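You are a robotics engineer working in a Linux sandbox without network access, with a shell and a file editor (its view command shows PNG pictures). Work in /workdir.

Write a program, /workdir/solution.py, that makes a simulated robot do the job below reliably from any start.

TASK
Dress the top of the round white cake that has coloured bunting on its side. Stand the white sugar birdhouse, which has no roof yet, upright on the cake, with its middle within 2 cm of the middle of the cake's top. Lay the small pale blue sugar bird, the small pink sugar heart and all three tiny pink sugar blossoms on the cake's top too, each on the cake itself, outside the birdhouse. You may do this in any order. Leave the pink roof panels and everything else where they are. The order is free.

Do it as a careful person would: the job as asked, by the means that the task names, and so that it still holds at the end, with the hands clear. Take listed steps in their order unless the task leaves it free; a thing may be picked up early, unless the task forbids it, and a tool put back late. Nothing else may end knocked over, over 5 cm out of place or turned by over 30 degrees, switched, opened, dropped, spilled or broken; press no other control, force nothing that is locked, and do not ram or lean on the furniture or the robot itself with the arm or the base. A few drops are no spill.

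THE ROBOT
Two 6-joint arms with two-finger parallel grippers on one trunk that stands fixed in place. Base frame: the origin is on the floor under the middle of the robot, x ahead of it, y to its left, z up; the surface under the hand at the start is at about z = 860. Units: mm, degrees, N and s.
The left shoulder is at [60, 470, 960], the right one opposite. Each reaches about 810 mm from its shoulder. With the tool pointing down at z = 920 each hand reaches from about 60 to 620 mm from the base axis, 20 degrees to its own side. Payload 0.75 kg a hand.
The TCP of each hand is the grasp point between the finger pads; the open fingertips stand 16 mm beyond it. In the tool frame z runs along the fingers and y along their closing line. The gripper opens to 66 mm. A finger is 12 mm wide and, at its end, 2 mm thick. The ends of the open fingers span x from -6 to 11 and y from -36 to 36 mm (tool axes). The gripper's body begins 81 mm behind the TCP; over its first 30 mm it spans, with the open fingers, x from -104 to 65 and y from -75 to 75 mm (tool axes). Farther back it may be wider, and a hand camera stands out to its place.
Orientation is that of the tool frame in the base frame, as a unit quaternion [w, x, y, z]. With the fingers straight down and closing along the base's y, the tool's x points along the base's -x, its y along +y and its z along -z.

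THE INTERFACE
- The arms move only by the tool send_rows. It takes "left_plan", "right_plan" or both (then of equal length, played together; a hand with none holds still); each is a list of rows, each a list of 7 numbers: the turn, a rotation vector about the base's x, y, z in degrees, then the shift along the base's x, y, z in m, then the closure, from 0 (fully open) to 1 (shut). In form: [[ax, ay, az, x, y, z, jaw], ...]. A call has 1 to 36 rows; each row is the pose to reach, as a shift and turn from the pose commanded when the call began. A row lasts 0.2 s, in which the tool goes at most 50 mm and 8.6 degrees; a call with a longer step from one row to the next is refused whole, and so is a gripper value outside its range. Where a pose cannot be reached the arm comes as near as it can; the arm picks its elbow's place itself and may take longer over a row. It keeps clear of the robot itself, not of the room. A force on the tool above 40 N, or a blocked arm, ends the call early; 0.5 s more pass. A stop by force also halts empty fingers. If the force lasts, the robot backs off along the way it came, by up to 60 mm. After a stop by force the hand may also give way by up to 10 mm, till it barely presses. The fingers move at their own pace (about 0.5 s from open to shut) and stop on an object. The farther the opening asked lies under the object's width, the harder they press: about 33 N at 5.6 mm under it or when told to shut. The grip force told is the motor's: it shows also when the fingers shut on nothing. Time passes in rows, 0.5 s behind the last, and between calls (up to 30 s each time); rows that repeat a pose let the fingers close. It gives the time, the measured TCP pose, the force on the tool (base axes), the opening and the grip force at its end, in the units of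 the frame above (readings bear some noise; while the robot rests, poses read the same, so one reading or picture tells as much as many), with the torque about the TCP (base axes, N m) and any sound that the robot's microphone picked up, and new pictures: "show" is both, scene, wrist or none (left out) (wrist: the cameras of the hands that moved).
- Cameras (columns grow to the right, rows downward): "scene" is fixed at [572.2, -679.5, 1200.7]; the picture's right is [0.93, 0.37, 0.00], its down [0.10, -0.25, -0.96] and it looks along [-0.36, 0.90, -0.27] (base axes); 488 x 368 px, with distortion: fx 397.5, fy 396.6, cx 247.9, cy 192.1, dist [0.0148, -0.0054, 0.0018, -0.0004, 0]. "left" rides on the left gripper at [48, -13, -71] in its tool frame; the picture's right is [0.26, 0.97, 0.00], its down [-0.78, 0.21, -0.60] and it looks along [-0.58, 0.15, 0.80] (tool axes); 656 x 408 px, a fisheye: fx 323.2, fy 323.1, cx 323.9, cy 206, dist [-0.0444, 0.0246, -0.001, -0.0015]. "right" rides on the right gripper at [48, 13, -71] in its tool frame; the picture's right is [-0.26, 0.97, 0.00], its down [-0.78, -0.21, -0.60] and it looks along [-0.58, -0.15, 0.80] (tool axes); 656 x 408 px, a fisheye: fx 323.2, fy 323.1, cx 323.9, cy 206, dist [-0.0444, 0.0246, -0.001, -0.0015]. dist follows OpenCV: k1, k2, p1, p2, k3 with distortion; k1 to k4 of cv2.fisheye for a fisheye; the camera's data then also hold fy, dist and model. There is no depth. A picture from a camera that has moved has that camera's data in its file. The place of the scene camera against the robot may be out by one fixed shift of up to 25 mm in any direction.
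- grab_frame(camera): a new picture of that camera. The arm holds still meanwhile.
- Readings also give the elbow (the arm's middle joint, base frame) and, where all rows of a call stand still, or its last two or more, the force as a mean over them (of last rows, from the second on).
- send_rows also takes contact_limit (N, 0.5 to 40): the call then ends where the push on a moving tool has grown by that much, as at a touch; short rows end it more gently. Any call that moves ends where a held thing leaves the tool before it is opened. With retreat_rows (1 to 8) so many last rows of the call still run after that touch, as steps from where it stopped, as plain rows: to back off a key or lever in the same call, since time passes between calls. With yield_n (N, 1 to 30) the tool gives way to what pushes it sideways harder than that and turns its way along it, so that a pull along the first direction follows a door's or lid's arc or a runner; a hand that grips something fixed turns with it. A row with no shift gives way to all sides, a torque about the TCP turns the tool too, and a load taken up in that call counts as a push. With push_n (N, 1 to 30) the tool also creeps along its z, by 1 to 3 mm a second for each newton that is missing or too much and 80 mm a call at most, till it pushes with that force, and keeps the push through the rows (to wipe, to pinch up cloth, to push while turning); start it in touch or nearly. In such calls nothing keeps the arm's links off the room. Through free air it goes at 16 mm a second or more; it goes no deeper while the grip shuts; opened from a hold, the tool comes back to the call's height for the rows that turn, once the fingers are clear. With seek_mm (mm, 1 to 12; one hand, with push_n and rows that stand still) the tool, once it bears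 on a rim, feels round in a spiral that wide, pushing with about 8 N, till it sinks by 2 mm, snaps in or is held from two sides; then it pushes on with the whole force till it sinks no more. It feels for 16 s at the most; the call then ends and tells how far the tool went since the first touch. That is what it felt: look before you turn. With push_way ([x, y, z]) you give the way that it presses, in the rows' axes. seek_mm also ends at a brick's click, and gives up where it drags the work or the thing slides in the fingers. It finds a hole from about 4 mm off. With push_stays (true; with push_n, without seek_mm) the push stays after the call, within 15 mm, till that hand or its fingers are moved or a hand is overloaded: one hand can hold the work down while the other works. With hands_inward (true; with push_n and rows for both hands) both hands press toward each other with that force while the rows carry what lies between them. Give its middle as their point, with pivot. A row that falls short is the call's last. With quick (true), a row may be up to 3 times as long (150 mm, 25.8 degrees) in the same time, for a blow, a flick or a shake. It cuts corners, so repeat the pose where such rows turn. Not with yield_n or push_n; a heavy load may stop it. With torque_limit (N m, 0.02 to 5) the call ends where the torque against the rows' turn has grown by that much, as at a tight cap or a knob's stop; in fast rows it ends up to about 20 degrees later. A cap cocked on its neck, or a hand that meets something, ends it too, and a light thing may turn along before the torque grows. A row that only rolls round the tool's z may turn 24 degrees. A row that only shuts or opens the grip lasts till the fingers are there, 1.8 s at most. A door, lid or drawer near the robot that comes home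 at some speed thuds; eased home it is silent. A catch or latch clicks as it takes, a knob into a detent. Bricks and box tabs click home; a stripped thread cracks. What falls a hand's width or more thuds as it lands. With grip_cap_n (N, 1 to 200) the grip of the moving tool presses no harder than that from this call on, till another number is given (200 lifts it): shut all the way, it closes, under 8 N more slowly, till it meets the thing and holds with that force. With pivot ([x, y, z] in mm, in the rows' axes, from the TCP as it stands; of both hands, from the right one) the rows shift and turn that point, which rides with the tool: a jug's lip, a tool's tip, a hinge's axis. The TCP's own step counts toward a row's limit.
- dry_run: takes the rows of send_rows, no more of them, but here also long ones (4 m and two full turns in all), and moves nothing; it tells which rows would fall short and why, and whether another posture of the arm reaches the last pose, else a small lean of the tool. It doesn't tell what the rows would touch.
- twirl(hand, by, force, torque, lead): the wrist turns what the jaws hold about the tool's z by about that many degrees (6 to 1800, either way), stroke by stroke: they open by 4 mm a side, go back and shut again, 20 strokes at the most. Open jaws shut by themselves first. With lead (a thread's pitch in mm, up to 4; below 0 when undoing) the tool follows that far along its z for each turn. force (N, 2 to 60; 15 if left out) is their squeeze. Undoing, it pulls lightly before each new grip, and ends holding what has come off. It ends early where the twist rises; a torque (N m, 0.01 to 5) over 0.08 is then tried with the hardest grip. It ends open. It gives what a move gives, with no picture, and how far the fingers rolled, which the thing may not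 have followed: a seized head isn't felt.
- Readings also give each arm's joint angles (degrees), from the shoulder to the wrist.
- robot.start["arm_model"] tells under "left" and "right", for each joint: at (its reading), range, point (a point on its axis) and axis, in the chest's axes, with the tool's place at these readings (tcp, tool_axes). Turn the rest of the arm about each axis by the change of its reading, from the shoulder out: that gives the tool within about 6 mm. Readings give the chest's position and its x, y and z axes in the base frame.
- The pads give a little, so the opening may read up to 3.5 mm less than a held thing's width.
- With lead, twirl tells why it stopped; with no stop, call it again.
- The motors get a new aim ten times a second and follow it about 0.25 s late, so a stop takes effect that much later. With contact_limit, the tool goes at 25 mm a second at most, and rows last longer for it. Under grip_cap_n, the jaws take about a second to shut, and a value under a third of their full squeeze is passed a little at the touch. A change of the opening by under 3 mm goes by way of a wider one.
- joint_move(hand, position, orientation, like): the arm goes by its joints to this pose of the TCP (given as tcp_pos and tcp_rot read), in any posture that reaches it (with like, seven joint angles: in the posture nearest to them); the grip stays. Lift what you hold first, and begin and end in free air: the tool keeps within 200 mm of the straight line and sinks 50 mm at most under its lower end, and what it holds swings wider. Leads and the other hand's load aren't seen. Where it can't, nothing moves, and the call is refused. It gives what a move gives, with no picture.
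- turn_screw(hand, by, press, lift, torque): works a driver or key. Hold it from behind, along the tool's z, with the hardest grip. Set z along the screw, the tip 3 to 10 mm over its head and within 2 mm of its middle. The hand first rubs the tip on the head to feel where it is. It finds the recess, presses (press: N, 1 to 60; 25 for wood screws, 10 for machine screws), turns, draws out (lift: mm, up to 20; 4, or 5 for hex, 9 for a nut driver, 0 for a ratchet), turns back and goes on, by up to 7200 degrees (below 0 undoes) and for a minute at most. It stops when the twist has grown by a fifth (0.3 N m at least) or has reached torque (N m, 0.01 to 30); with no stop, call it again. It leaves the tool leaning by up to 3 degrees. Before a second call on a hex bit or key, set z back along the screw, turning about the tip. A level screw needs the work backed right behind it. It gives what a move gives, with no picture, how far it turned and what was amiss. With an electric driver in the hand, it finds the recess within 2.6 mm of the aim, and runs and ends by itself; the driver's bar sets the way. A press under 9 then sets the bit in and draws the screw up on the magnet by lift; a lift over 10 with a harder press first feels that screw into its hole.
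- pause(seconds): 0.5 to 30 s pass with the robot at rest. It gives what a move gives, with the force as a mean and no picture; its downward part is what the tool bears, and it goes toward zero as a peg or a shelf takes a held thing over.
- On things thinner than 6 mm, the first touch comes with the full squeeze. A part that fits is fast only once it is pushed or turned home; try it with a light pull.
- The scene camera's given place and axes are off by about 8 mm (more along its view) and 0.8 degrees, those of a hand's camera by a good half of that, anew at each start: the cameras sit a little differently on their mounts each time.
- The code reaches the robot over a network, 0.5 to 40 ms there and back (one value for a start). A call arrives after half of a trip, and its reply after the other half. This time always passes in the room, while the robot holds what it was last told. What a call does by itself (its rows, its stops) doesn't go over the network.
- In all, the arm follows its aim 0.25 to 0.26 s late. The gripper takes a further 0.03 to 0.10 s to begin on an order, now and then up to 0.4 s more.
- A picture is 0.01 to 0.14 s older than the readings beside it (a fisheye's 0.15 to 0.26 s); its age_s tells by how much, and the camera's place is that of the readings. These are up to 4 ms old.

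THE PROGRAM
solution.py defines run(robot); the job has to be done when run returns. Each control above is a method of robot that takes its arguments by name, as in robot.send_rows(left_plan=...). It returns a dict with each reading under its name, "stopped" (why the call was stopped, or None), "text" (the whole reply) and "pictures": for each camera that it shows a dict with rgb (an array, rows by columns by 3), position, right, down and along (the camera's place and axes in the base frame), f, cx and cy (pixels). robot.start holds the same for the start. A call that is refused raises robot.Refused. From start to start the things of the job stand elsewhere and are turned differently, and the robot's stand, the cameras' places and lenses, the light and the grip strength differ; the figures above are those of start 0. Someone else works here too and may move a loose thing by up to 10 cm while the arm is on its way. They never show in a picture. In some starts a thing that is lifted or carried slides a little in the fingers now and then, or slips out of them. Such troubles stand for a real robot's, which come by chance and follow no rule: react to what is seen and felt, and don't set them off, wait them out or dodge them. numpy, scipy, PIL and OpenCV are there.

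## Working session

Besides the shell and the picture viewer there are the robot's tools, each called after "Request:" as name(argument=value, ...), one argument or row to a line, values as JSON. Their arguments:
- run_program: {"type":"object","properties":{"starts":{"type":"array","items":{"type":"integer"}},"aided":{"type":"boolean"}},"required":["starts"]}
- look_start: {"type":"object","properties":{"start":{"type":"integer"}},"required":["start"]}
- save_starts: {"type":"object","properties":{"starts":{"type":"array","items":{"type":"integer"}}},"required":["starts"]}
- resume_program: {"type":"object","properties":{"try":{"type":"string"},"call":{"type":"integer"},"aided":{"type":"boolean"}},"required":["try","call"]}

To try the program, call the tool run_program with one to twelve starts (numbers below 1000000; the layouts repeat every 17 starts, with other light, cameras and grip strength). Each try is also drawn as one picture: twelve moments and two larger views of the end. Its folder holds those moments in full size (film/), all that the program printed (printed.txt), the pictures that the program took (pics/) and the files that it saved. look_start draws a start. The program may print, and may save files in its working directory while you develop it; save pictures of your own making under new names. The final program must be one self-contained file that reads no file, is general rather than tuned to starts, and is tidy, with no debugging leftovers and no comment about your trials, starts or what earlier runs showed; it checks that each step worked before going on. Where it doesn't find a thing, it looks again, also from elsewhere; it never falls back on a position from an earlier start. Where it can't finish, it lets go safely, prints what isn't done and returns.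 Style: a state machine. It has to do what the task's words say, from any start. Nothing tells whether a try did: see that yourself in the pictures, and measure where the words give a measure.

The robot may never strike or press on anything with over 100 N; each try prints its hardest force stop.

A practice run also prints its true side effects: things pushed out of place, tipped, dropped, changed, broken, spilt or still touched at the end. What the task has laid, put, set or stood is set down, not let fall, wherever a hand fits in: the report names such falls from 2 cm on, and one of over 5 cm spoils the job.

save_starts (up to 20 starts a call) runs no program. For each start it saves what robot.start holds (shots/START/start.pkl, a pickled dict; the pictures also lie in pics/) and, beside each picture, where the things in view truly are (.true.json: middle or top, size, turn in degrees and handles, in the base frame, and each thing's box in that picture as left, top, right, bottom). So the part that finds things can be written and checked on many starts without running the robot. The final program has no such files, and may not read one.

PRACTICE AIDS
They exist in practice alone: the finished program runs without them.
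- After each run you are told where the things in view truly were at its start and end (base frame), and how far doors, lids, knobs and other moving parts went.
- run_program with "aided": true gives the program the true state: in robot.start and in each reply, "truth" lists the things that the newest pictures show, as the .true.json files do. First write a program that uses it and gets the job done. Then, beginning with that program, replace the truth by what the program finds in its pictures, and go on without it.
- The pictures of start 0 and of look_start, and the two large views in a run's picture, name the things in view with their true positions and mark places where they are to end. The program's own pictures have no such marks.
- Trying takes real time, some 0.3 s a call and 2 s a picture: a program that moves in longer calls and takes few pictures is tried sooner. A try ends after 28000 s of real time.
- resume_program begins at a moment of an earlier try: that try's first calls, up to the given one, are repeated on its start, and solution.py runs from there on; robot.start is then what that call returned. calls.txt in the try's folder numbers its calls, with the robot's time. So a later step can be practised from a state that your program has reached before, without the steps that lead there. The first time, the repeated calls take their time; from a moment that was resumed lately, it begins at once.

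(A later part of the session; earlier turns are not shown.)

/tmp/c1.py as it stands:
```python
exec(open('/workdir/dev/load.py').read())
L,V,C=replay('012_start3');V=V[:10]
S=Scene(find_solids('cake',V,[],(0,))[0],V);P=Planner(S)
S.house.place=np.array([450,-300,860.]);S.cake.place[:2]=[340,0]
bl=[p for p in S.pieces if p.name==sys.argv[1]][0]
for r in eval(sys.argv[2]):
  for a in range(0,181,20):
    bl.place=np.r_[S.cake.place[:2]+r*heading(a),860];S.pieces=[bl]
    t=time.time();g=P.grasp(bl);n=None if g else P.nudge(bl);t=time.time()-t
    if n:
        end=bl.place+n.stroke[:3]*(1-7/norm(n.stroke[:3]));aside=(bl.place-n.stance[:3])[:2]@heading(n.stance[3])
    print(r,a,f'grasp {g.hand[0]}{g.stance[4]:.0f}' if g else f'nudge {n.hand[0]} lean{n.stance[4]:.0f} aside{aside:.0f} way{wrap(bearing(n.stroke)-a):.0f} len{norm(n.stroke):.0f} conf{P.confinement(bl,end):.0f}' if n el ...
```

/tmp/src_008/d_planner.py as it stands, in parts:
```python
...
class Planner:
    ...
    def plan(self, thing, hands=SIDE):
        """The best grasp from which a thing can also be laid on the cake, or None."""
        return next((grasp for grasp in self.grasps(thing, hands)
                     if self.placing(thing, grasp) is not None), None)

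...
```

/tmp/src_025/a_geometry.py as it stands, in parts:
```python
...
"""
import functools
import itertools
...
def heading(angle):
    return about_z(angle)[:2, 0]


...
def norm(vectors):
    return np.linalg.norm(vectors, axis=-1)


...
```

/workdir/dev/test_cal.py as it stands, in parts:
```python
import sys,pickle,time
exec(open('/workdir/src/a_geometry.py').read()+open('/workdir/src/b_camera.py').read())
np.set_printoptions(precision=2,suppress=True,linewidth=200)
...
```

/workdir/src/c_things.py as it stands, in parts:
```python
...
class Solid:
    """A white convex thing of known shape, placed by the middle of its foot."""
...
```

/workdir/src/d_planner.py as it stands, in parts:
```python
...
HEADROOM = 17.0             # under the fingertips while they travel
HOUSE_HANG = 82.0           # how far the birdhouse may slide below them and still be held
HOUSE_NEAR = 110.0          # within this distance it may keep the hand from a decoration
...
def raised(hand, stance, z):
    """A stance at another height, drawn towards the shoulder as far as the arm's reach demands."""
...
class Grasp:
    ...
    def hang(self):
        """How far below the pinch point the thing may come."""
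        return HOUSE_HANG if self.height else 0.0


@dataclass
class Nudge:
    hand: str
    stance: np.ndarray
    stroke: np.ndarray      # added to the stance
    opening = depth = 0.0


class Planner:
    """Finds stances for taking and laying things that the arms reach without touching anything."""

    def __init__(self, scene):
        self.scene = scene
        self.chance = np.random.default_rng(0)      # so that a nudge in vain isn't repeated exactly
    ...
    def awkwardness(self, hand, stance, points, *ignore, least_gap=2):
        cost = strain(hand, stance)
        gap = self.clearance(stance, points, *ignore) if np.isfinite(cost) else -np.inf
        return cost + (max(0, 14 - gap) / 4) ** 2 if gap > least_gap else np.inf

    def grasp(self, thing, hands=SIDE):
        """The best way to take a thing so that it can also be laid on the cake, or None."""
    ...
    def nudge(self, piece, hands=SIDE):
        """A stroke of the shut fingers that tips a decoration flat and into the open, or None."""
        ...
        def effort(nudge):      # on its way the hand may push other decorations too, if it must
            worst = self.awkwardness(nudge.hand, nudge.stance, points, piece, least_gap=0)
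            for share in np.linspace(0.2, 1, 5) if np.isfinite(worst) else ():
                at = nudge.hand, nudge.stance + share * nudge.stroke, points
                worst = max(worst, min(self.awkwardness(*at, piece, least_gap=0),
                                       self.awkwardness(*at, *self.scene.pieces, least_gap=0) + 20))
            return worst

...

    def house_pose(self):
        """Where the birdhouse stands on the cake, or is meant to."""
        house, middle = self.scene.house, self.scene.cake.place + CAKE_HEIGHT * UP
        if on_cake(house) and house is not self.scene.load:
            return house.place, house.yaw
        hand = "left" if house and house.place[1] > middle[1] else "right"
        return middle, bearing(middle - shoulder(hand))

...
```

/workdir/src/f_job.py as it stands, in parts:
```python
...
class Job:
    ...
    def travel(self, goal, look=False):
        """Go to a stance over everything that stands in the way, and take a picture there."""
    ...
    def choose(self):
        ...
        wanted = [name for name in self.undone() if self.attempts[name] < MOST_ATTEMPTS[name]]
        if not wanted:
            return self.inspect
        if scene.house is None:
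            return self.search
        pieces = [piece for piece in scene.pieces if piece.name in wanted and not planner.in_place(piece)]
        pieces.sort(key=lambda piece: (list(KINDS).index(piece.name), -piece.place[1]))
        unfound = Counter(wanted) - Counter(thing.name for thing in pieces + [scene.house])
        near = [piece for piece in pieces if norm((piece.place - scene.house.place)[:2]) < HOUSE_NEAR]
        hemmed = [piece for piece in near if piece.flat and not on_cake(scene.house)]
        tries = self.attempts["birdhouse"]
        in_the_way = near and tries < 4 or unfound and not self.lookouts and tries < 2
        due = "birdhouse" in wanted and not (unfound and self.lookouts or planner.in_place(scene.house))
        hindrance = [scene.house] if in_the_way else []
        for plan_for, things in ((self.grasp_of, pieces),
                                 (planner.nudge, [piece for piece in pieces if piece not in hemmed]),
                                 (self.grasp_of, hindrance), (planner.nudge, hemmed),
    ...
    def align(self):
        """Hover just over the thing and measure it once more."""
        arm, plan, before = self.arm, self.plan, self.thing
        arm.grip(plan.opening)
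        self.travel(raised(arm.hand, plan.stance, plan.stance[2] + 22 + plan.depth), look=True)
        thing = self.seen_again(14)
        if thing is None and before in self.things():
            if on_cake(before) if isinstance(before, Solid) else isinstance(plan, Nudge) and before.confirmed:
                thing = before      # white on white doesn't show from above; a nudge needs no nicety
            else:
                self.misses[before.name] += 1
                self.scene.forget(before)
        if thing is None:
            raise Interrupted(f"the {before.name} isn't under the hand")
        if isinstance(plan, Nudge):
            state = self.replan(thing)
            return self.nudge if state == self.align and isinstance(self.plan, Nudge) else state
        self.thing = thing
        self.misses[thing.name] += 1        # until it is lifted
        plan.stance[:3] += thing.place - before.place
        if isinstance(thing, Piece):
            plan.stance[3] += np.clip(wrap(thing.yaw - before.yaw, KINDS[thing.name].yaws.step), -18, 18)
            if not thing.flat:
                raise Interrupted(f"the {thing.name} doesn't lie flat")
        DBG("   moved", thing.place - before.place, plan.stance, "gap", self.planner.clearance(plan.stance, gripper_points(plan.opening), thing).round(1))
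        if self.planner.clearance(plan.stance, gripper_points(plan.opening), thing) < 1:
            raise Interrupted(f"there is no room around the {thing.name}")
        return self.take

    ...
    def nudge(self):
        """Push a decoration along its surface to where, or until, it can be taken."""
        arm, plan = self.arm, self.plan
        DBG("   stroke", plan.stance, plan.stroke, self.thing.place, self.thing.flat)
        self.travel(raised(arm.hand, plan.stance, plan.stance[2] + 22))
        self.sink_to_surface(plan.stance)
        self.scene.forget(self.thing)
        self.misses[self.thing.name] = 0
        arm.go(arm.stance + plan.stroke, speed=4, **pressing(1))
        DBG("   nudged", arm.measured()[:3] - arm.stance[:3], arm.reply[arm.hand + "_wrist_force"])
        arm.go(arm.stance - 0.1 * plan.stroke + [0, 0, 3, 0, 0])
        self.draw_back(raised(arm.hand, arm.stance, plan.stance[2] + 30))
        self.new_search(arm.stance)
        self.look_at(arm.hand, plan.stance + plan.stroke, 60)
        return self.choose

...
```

View /workdir/runs/027_start14/film.png

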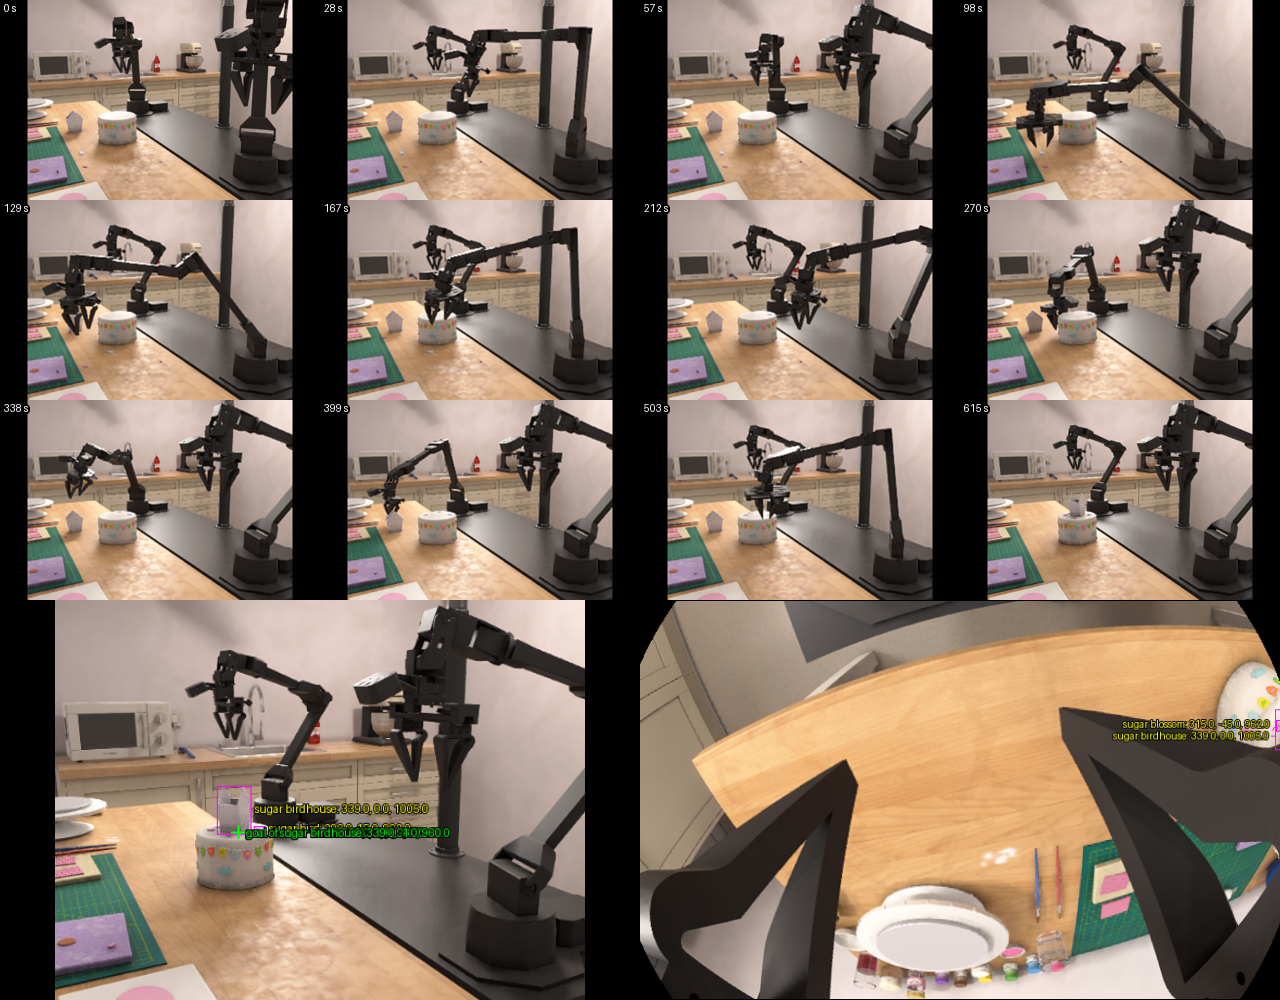

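```bash
cd /workdir; python - <<'E'
def sub(f,a,b,n=1):
    s=open(f).read(); assert s.count(a)>=1,(f,a); assert n==0 or s.count(a)==n,(a,s.count(a)); open(f,'w').write(s.replace(a,b))
f='src/d_planner.py'
sub(f,'''        return HOUSE_HANG if self.height else 0.0

''','''        return HOUSE_HANG if self.height else 0.0

    @property
    def hover(self):
        """The stance for the last look before sinking."""
        return raised(self.hand, self.stance, self.stance[2] + HOVER + self.depth)

''')
sub(f,'''    opening = depth = 0.0
''','''    opening = depth = 0.0

    @property
    def hover(self):
        """Likewise; set back, since a nudge may begin too near a wall to come down along it."""
        return raised(self.hand, self.stance - np.r_[7 * heading(self.stance[3]), 0, 0, 0],
                      self.stance[2] + HOVER)
''')
sub(f,'''HOUSE_HANG = ''','''HOVER = 22.0                # likewise, over a thing that is about to be taken
HOUSE_HANG = ''')
sub(f,'''            worst = self.awkwardness(nudge.hand, nudge.stance, points, piece, least_gap=0)
''','''            worst = max(self.awkwardness(nudge.hand, nudge.stance, points, piece, least_gap=0),
                        self.awkwardness(nudge.hand, nudge.hover, points, piece, least_gap=3))
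''')
sub(f,'''    def house_pose(self):''','''    def hindered(self, piece):
        """Whether the birdhouse is near a decoration that could be reached without it."""
        if norm((piece.place - self.scene.house.place)[:2]) > HOUSE_NEAR:
            return False
        planner = Planner(copy.copy(self.scene))
        planner.scene.house = Solid("birdhouse", (0, 0, 0))
        return bool(planner.grasp(piece) or planner.nudge(piece))

    def house_pose(self):''')
sub('src/a_geometry.py','import functools','import copy\nimport functools')
f='src/f_job.py'
sub(f,"self.travel(raised(arm.hand, plan.stance, plan.stance[2] + 22 + plan.depth), look=True)","self.travel(plan.hover, look=True)")
sub(f,"self.travel(raised(arm.hand, plan.stance, plan.stance[2] + 22))","self.travel(plan.hover)")
sub(f,"near = [piece for piece in pieces if norm((piece.place - scene.house.place)[:2]) < HOUSE_NEAR]","near = list(filter(planner.hindered, pieces))")
E
python /tmp/c1.py blossom "(81,)"; python /tmp/t9.py 012_start{13,7}; ./build.sh dev
```

```text
81 0 NONE t30
81 20 NONE t30
81 40 nudge l lean26 aside4 way90 len57 conf20 t29
81 60 nudge l lean26 aside4 way90 len57 conf24 t33
81 80 nudge l lean26 aside5 way90 len57 conf20 t33
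81 100 nudge l lean26 aside5 way-90 len57 conf21 t31
81 120 nudge l lean26 aside5 way90 len57 conf20 t26
81 140 nudge l lean26 aside4 way-90 len57 conf20 t24
81 160 nudge l lean26 aside6 way80 len57 conf18 t22
81 180 nudge l lean26 aside4 way-90 len57 conf20 t19
start13 bi:l0, he:l8, bl:l15, bl:r0, ASIDE[ 435. -240.] house22:r8, bl:r8, house22:r8 
start7 bi:l15, he:l0 c3, bl:l15, bl:r8, ASIDE[ 465. -240.] house22:r8, bl:r8, house22:r8 
1809 lines
```

```bash
cd /workdir; ls; ls src; wc -l src/*; cat build.sh; cat src/d_planner.py
```

```text
build.sh
dev
pics
runs
shots
solution.py
src
start0
a_geometry.py
b_camera.py
c_things.py
d_planner.py
e_arm.py
f_job.py
  129 src/a_geometry.py
  311 src/b_camera.py
  426 src/c_things.py
  344 src/d_planner.py
  150 src/e_arm.py
  420 src/f_job.py
 1780 total
#!/bin/bash
cd /workdir
python - "$@" <<'PY'
import glob,sys
parts=[open(f).read().strip('\n') for f in sorted(glob.glob('src/*.py'))]
s='\n\n\n'.join(parts)+'\n'
for a in sys.argv[1:]:
    if a.endswith('.py'): s+=open(a).read()
if 'dev' in sys.argv: s+='\nDBG = print\nDBG2 = lambda *a: None\n'+open('dev/rec.py').read()
else: s=''.join(l for l in s.splitlines(True) if not l.lstrip().startswith('DBG'))
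open('solution.py','w').write(s)
compile(s,'solution.py','exec')
print(len(s.splitlines()),'lines')
PY
# ------------------------------------------------------------------ planning

LEANS = (0, 8, 15, 21, 26, 31, 38)
# Height, opening and cost of the grips on the birdhouse: below its hole, or else above it.
HOUSE_GRIPS = ((22.0, 64.0, 0), (22.0, 57.0, 3), (56.0, 62.0, 10), (72.0, 56.0, 15))
TILTS = (0, 5, -5, 10, -10, 15, -15)     # at which the birdhouse still settles on its foot
SWINGS = (0, 6, -6, 12, -12, 18, -18)    # off the best yaws for taking a decoration
FINGER_ROOM = 7.0           # between each open finger and a decoration
RING = (45.0, 49.0)         # the decorations' distances from the middle of the cake
HEADROOM = 17.0             # under the fingertips while they travel
HOVER = 22.0                # likewise, over a thing that is about to be taken
HOUSE_HANG = 82.0           # how far the birdhouse may slide below them and still be held
HOUSE_NEAR = 110.0          # within this distance it may keep the hand from a decoration
ASIDES = (0, 1.5, 3, 4.5, 6, 9) # how far the fingers may pass by the middle of what they push
NUDGES = (9, 28, 50)        # how far one that can't be taken is pushed: on the cake; on the table


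def box_points(low, high):
    points = np.array(list(itertools.product(
        *(np.linspace(a, b, int((b - a) / 11) + 2) for a, b in zip(low, high)))))
    return points[((points == low) | (points == high)).any(1)]


GRIPPER_BODY = np.vstack([box_points((-32, -75, -111), (32, 75, -81)),          # rail
                          box_points((-104, -22, -150), (-55, 22, -100)),       # bracket
                          box_points((42, -25, -90), (67, 25, -66)),            # hand camera
                          box_points((-33, -33, -235), (33, 33, -122))])        # wrist


def gripper_points(opening):
    """Points all over the gripper, in tool axes."""
    shares, points = np.linspace(0, 1, 4, endpoint=False)[:, None, None], [GRIPPER_BODY]
    for side in (-1, 1):
        sections = finger_sections(opening, side)[:, [0, 1, 3, 2]]
        rings = np.concatenate([sections + s * (np.roll(sections, 1, 1) - sections) for s in shares], 1)
        points += [np.vstack(a + shares * (b - a)) for a, b in zip(rings, rings[1:])]
    return np.vstack(points)


def distance_to_house(points, place, yaw, size=HOUSE_SIZE[:2]):
    """From points to a birdhouse seen from above, or to its foot alone; below 0 inside."""
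    beyond = abs((points[..., :2] - place[:2]) @ about_z(yaw)[:2, :2]) - size / 2
    return norm(np.maximum(beyond, 0)) + np.minimum(beyond.max(-1), 0)


def strain(hand, stance):
    """How awkward a stance is for the arm; infinite where it can't take it with ease."""
    q = stance_joints(hand, stance)
    return (max(0, 58 - q[2]) / 10) ** 2 + (q[5] / 130) ** 2 if comfortable(q) else np.inf


def lean_cost(thing, lean):
    """The more the fingers lean, the less of a flat decoration their pads catch."""
    return (lean / 20) ** 2 + (max(0, lean - 10) / 8) ** 2 * isinstance(thing, Piece)


def stance_at(hand, point, yaw, lean):
    """A stance, its yaw counted so that turning to it never winds up the wrist."""
    swing = bearing(point - shoulder(hand))
    return np.r_[point, swing + wrap(yaw - swing), lean]


def raised(hand, stance, z):
    """A stance at another height, drawn towards the shoulder as far as the arm's reach demands."""
    stance = np.r_[stance[:2], z, stance[3:]]
    for _ in range(70):
        q = stance_joints(hand, stance)
        if q[2] > 40 and q[4] < 118:
            break
        stance[:2] -= 3 * heading(bearing(stance[:2] - shoulder(hand)[:2]))
    return stance


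def withdrawn(hand, stance, z):
    """A higher stance nearer to the shoulder, reached without a sideways move of the fingers."""
    way = heading(stance[3])
    outward = way * (way @ heading(bearing(stance[:2] - shoulder(hand)[:2])))
    return np.r_[stance[:2] - 0.6 * (z - stance[2]) * outward, z, stance[3:]]


def cheapest(options, further_cost):
    """Of pairs of a cost and an option, the pair that costs least once a further cost is added."""
    least, best = np.inf, None
    for cost, option in sorted(options, key=lambda pair: pair[0]):
        if cost >= least:
            break
        cost += further_cost(option)
        if cost < least:
            least, best = cost, option
    return least, best


@dataclass
class Grasp:
    hand: str
    stance: np.ndarray
    opening: float
    width: float
    outline: np.ndarray     # of the thing seen from above, around the pinch point at yaw 0
    height: float           # of the pinch point over the thing's underside

    def __post_init__(self):
        self.upright = self.stance[4]       # the lean at which the thing is upright
        self.foot = pinch_point(self.upright) - self.height * tool_axes(0, self.upright)[2]

    def holding_at(self, spot, yaw, tilt=0):
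        """The stance that holds the thing with its foot, which is kept in tool axes, at a spot."""
        lean = self.upright + tilt
        return stance_at(self.hand, spot - tool_axes(yaw, lean) @ (self.foot - pinch_point(lean)),
                         yaw, lean)

    @property
    def depth(self):
        """How far the thing reaches up between the fingers."""
        return HOUSE_SIZE[2] - self.height if self.height else 0.0

    @property
    def hang(self):
        """How far below the pinch point the thing may come."""
        return HOUSE_HANG if self.height else 0.0

    @property
    def hover(self):
        """The stance for the last look before sinking."""
        return raised(self.hand, self.stance, self.stance[2] + HOVER + self.depth)


@dataclass
class Nudge:
    hand: str
    stance: np.ndarray
    stroke: np.ndarray      # added to the stance
    opening = depth = 0.0

    @property
    def hover(self):
        """Likewise; set back, since a nudge may begin too near a wall to come down along it."""
        return raised(self.hand, self.stance - np.r_[7 * heading(self.stance[3]), 0, 0, 0],
                      self.stance[2] + HOVER)


class Planner:
    """Finds stances for taking and laying things that the arms reach without touching anything."""

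    def __init__(self, scene):
        self.scene = scene
        self.chance = np.random.default_rng(0)      # so that a nudge in vain isn't repeated exactly

    def clearance(self, stance, points, *ignore):
        """The least gap from the gripper's points to the things; high parts need a wider one."""
        scene, house, spare = self.scene, self.scene.house, 0.04 * (TIP_Z - points[:, 2])
        tcp, axes = stance_pose(stance)
        points = tcp + points @ axes.T
        gaps = [np.full(len(points), 60.0)]

        def gap(level_gap, top, rounding=0):
            beyond = np.maximum(np.array([level_gap, points[:, 2] - top]) + rounding, 0)
            return np.hypot(*beyond) - rounding - spare

        cake_top = CAKE_TOP if house else CAKE_TOP + HOUSE_SIZE[2]      # it may stand there unseen
        if stance[2] < cake_top - 5:
            gaps.append(gap(norm(points[:, :2] - scene.cake.place[:2]) - CAKE_RADIUS, cake_top, 6))
        if house and house not in ignore:
            gaps.append(gap(distance_to_house(points, house.place, house.yaw),
                            house.place[2] + HOUSE_SIZE[2]))
        for piece in scene.pieces:
            if piece not in ignore and norm(piece.place - stance[:3]) < 70:
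                gaps.append(gap(norm(points[:, :2] - piece.place[:2]) - norm(piece.outline).max(),
                                piece.place[2] + 5))
        return np.min(gaps)

    def is_clear(self, start, end, points, ignore, gap):
        return all(self.clearance(start + share * (end - start), points, ignore) > gap
                   for share in np.linspace(0, 1, int(norm(end - start) / 10) + 2))

    def awkwardness(self, hand, stance, points, *ignore, least_gap=2):
        cost = strain(hand, stance)
        gap = self.clearance(stance, points, *ignore) if np.isfinite(cost) else -np.inf
        return cost + (max(0, 14 - gap) / 4) ** 2 if gap > least_gap else np.inf

    def grasp(self, thing, hands=SIDE):
        """The best way to take a thing so that it can also be laid on the cake, or None."""
        best = {}
        for yaw, point, misfit, opening, width, outline in self.grips(thing):
            points = gripper_points(opening)
            for hand, lean in itertools.product(hands, LEANS[:-1] if thing.name == "blossom" else LEANS):
                stance = stance_at(hand, point, yaw, lean)
                cost = misfit + lean_cost(thing, lean) + self.awkwardness(hand, stance, points, thing)
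                if cost < best.get((hand, lean), [np.inf])[0]:
                    best[hand, lean] = cost, Grasp(hand, stance, opening, width, outline,
                                                   point[2] - thing.place[2])

        def onward(grasp):
            top = raised(grasp.hand, grasp.stance, CAKE_TOP + HEADROOM + grasp.hang)
            if not self.is_clear(grasp.stance, top, gripper_points(grasp.opening), thing, 2):
                return np.inf
            return max(0, self.placing(thing, grasp)[0] - 1.5)

        return cheapest(best.values(), onward)[1]

    @staticmethod
    def grips(thing):
        """Ways to close on a thing: across the gables, or about as a decoration's shape demands."""
        if isinstance(thing, Solid):
            for yaw, (height, opening, cost) in itertools.product((0, 180), HOUSE_GRIPS):
                yield (thing.yaw + yaw, thing.place + height * UP, cost, opening, HOUSE_SIZE[1],
                       HOUSE_SHAPE[:, :2])
        elif thing.flat:
            kind = KINDS[thing.name]
            for aside, swing in itertools.product(kind.yaws, SWINGS):
                yaw = thing.yaw + aside + swing
                outline = thing.outline @ about_z(yaw)[:2, :2]
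                width, hub = np.ptp(outline[:, 1]), kind.hub * heading(aside)[0]
                pinch = np.array([hub + kind.overreach, outline[:, 1].min() + width / 2, 0])
                misfit = 36 * abs(swing) / kind.yaws.step + 2 * (hub < 0)   # a hub behind is less sure
                yield (yaw, thing.place + about_z(yaw) @ pinch, misfit, width + 2 * FINGER_ROOM,
                       width, outline - pinch[:2])

    def has_room(self, piece, spot):
        """Whether a spot on the level of a decoration is off the edges and off the other things."""
        scene, level = self.scene, piece.place[2]
        out = norm(spot - scene.cake.place[:2])
        gaps = [CAKE_RADIUS - 10 - out] if on_cake(piece) else [
            out - CAKE_RADIUS, *(spot - WORK_ORIGIN - 10), *(WORK_ORIGIN + WORK_SIZE - 60 - spot)]
        if scene.house.place[2] == level:
            gaps.append(distance_to_house(spot, scene.house.place, scene.house.yaw))
        return min(gaps + [norm(spot - other.hull()).min() - 3 for other in scene.pieces
                           if other is not piece and other.place[2] == level]) > 10

    def confinement(self, piece, spot):
        """How awkward it would be to take a decoration at a spot, however it is turned."""
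        points = gripper_points(30)
        return np.mean([min([30] + [
            lean_cost(piece, lean) + self.awkwardness(hand, stance_at(hand, spot, yaw, lean), points, piece)
            for hand, lean, yaw in itertools.product(SIDE, LEANS[:5], (way, way + 180))])
            for way in range(0, 180, 45)])

    def nudge(self, piece, hands=SIDE):
        """A stroke of the shut fingers that tips a decoration flat and into the open, or None."""
        options, points = [], gripper_points(0)
        for way, push in itertools.product(range(0, 360, 10), NUDGES[:1] if on_cake(piece) else NUDGES[1:]):
            along, end = piece.outline @ heading(way), piece.place + np.r_[push * heading(way), 0]
            if not self.has_room(piece, end[:2]):
                continue
            stroke = np.r_[(push + FINGER_ROOM) * heading(way), 0, 0, 0]
            cost = self.confinement(piece, end) + push / 12 + (0 if piece.flat else np.ptp(along))
            behind = piece.place[:2] + (along.min() - FINGER_ROOM - 2) * heading(way)
            for hand, lean, yaw, aside in itertools.product(hands, LEANS, (way - 90, way + 90), ASIDES):
                point = np.r_[behind - aside * heading(yaw), piece.place[2]]
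                options.append((cost + aside * (1 + lean / 10) + (lean / 20) ** 2 + self.chance.uniform(0, 2),
                                Nudge(hand, stance_at(hand, point, yaw, lean), stroke)))

        def effort(nudge):      # on its way the hand may push other decorations too, if it must
            worst = max(self.awkwardness(nudge.hand, nudge.stance, points, piece, least_gap=0),
                        self.awkwardness(nudge.hand, nudge.hover, points, piece, least_gap=3))
            for share in np.linspace(0.2, 1, 5) if np.isfinite(worst) else ():
                at = nudge.hand, nudge.stance + share * nudge.stroke, points
                worst = max(worst, min(self.awkwardness(*at, piece, least_gap=0),
                                       self.awkwardness(*at, *self.scene.pieces, least_gap=0) + 20))
            return worst

        return cheapest(options, effort)[1]

    def hindered(self, piece):
        """Whether the birdhouse is near a decoration that could be reached without it."""
        if norm((piece.place - self.scene.house.place)[:2]) > HOUSE_NEAR:
            return False
        planner = Planner(copy.copy(self.scene))
        planner.scene.house = Solid("birdhouse", (0, 0, 0))
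        return bool(planner.grasp(piece) or planner.nudge(piece))

    def house_pose(self):
        """Where the birdhouse stands on the cake, or is meant to."""
        house, middle = self.scene.house, self.scene.cake.place + CAKE_HEIGHT * UP
        if on_cake(house) and house is not self.scene.load:
            return house.place, house.yaw
        hand = "left" if house and house.place[1] > middle[1] else "right"
        return middle, bearing(middle - shoulder(hand))

    def in_place(self, thing):
        """Whether a thing was set down on the cake and is where it should be."""
        offset = self.scene.offset(thing)
        if isinstance(thing, Solid):
            return on_cake(thing) and thing.name not in self.scene.fallen and norm(offset) < 13
        return (on_cake(thing) and thing.flat and not thing.fell
                and norm(offset + thing.outline).max() < 71
                and distance_to_house(thing.hull(), *self.house_pose(), HOUSE_FOOT).min() > 1)

    def placing(self, thing, grasp):
        """The cost of letting go of a thing on the cake; the spot and the stance for it, or None."""
        middle, house_pose = self.scene.cake.place + CAKE_HEIGHT * UP, self.house_pose()
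        others = [piece.hull() for piece in filter(on_cake, self.scene.pieces) if piece is not thing]
        options = []
        if isinstance(thing, Solid):
            for yaw in range(0, 360, 5):
                room = min([distance_to_house(hull, middle, yaw, HOUSE_FOOT).min() for hull in others],
                           default=30)
                tilts = TILTS if thing is self.scene.load else TILTS[:1]
                options += [((max(0, 14 - room) / 3) ** 2, middle, yaw, tilt)
                            for tilt in tilts if room > 3]
        else:
            for radius, angle, yaw in itertools.product(RING, range(0, 360, 12), range(0, 360, 20)):
                spot = middle + np.r_[radius * heading(angle), 0]
                hull = spot[:2] + grasp.outline @ about_z(yaw)[:2, :2].T
                room = min([distance_to_house(hull, *house_pose).min(),
                            CAKE_RADIUS - norm(hull - middle[:2]).max()]
                           + [norm(hull[:, None] - other).min() - 4 for other in others])
                if room > 5:
                    options.append(((max(0, 15 - room) / 3) ** 2, spot, yaw, 0))
        return self.letting_go(thing, grasp, options)

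    def putting_back(self, thing, grasp, near):
        """A bare spot on the table for the birdhouse, else where a thing was taken; and the stance."""
        options = []
        if isinstance(thing, Solid):
            spots = [spot for spot in self.scene.bare_spots if all(
                norm(spot - piece.place) > HOUSE_NEAR + 15 for piece in self.scene.pieces)
                and norm(spot - self.scene.cake.place) > CAKE_RADIUS + 100]
            options = [(norm((spot - near)[:2]) / 30, spot, grasp.stance[3] + swing, tilt)
                       for spot in spots for swing in range(-60, 61, 30) for tilt in TILTS]
        origin = grasp.stance[:3] - grasp.height * UP
        return self.letting_go(thing, grasp, options)[1] or (origin, grasp.stance)

    def letting_go(self, thing, grasp, options):
        """The best of some options, each a cost, a spot, a yaw and a tilt of the thing."""
        hand, points = grasp.hand, gripper_points(grasp.opening - 4)

        def effort(spot, stance):
            clear = (withdrawn(hand, stance, spot[2] + HOUSE_SIZE[2] + HEADROOM)
                     if isinstance(thing, Solid) else stance + np.r_[HEADROOM * UP, 0, 0])
            return (strain(hand, clear) + abs(stance[3] - grasp.stance[3]) / 300
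                    + self.awkwardness(hand, stance, points, thing))

        return cheapest([(cost + (tilt / 4) ** 2, (spot, grasp.holding_at(spot, yaw, tilt)))
                         for cost, spot, yaw, tilt in options], lambda option: effort(*option))

    def route(self, hand, start, goal, opening, hang):
        """Stances that lead up, over everything and down; a load may hang below the fingertips."""
        points = gripper_points(opening)
        for level in (CAKE_TOP + HEADROOM + hang, CAKE_TOP + HOUSE_SIZE[2] + HEADROOM):
            a, b = (raised(hand, stance, max(stance[2], level)) for stance in (start, goal))
            if self.is_clear(a, b, points, self.scene.load, 6):
                break
        return [a, b] if goal[2] >= level else [a, b, goal]
```

```bash
cd /workdir; python - <<'E'
p='src/d_planner.py'
s=open(p).read()
old='''            worst = max(self.awkwardness(nudge.hand, nudge.stance, points, piece, least_gap=0),
                        self.awkwardness(nudge.hand, nudge.hover, points, piece, least_gap=3))
            for share in np.linspace(0.2, 1, 5) if np.isfinite(worst) else ():
                at = nudge.hand, nudge.stance + share * nudge.stroke, points
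'''
new='''            worst = self.awkwardness(nudge.hand, nudge.stance, points, piece, least_gap=0)
            if np.isinf(worst):
                return worst
            worst = max(worst, self.awkwardness(nudge.hand, nudge.hover, points, piece, least_gap=3))
            for share in np.linspace(0.2, 1, 5):
                at = nudge.hand, nudge.stance + share * nudge.stroke, points
'''
assert old in s
open(p,'w').write(s.replace(old,new))
E
./build.sh dev; cat /tmp/c1.py; time python /tmp/c1.py blossom "(81,)"
```

```text
1811 lines
exec(open('/workdir/dev/load.py').read())
L,V,C=replay('012_start3');V=V[:10]
S=Scene(find_solids('cake',V,[],(0,))[0],V);P=Planner(S)
S.house.place=np.array([450,-300,860.]);S.cake.place[:2]=[340,0]
bl=[p for p in S.pieces if p.name==sys.argv[1]][0]
for r in eval(sys.argv[2]):
  for a in range(0,181,20):
    bl.place=np.r_[S.cake.place[:2]+r*heading(a),860];S.pieces=[bl]
    t=time.time();g=P.grasp(bl);n=None if g else P.nudge(bl);t=time.time()-t
    if n:
        end=bl.place+n.stroke[:3]*(1-7/norm(n.stroke[:3]));aside=(bl.place-n.stance[:3])[:2]@heading(n.stance[3])
    print(r,a,f'grasp {g.hand[0]}{g.stance[4]:.0f}' if g else f'nudge {n.hand[0]} lean{n.stance[4]:.0f} aside{aside:.0f} way{wrap(bearing(n.stroke)-a):.0f} len{norm(n.stroke):.0f} conf{P.confinement(bl,end):.0f}' if n else 'NONE',f't{t:.0f}',flush=True)
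81 0 NONE t8
81 20 NONE t8
81 40 nudge l lean26 aside4 way90 len57 conf20 t8
81 60 nudge l lean26 aside4 way90 len57 conf24 t9
81 80 nudge l lean26 aside5 way90 len57 conf20 t9
81 100 nudge l lean26 aside5 way-90 len57 conf21 t9
81 120 nudge l lean26 aside5 way90 len57 conf20 t9
81 140 nudge l lean26 aside4 way-90 len57 conf20 t11
81 160 nudge l lean26 aside6 way80 len57 conf18 t11
81 180 nudge l lean26 aside4 way-90 len57 conf20 t11
real	1m52.744s
user	1m46.677s
sys	0m0.643s
```

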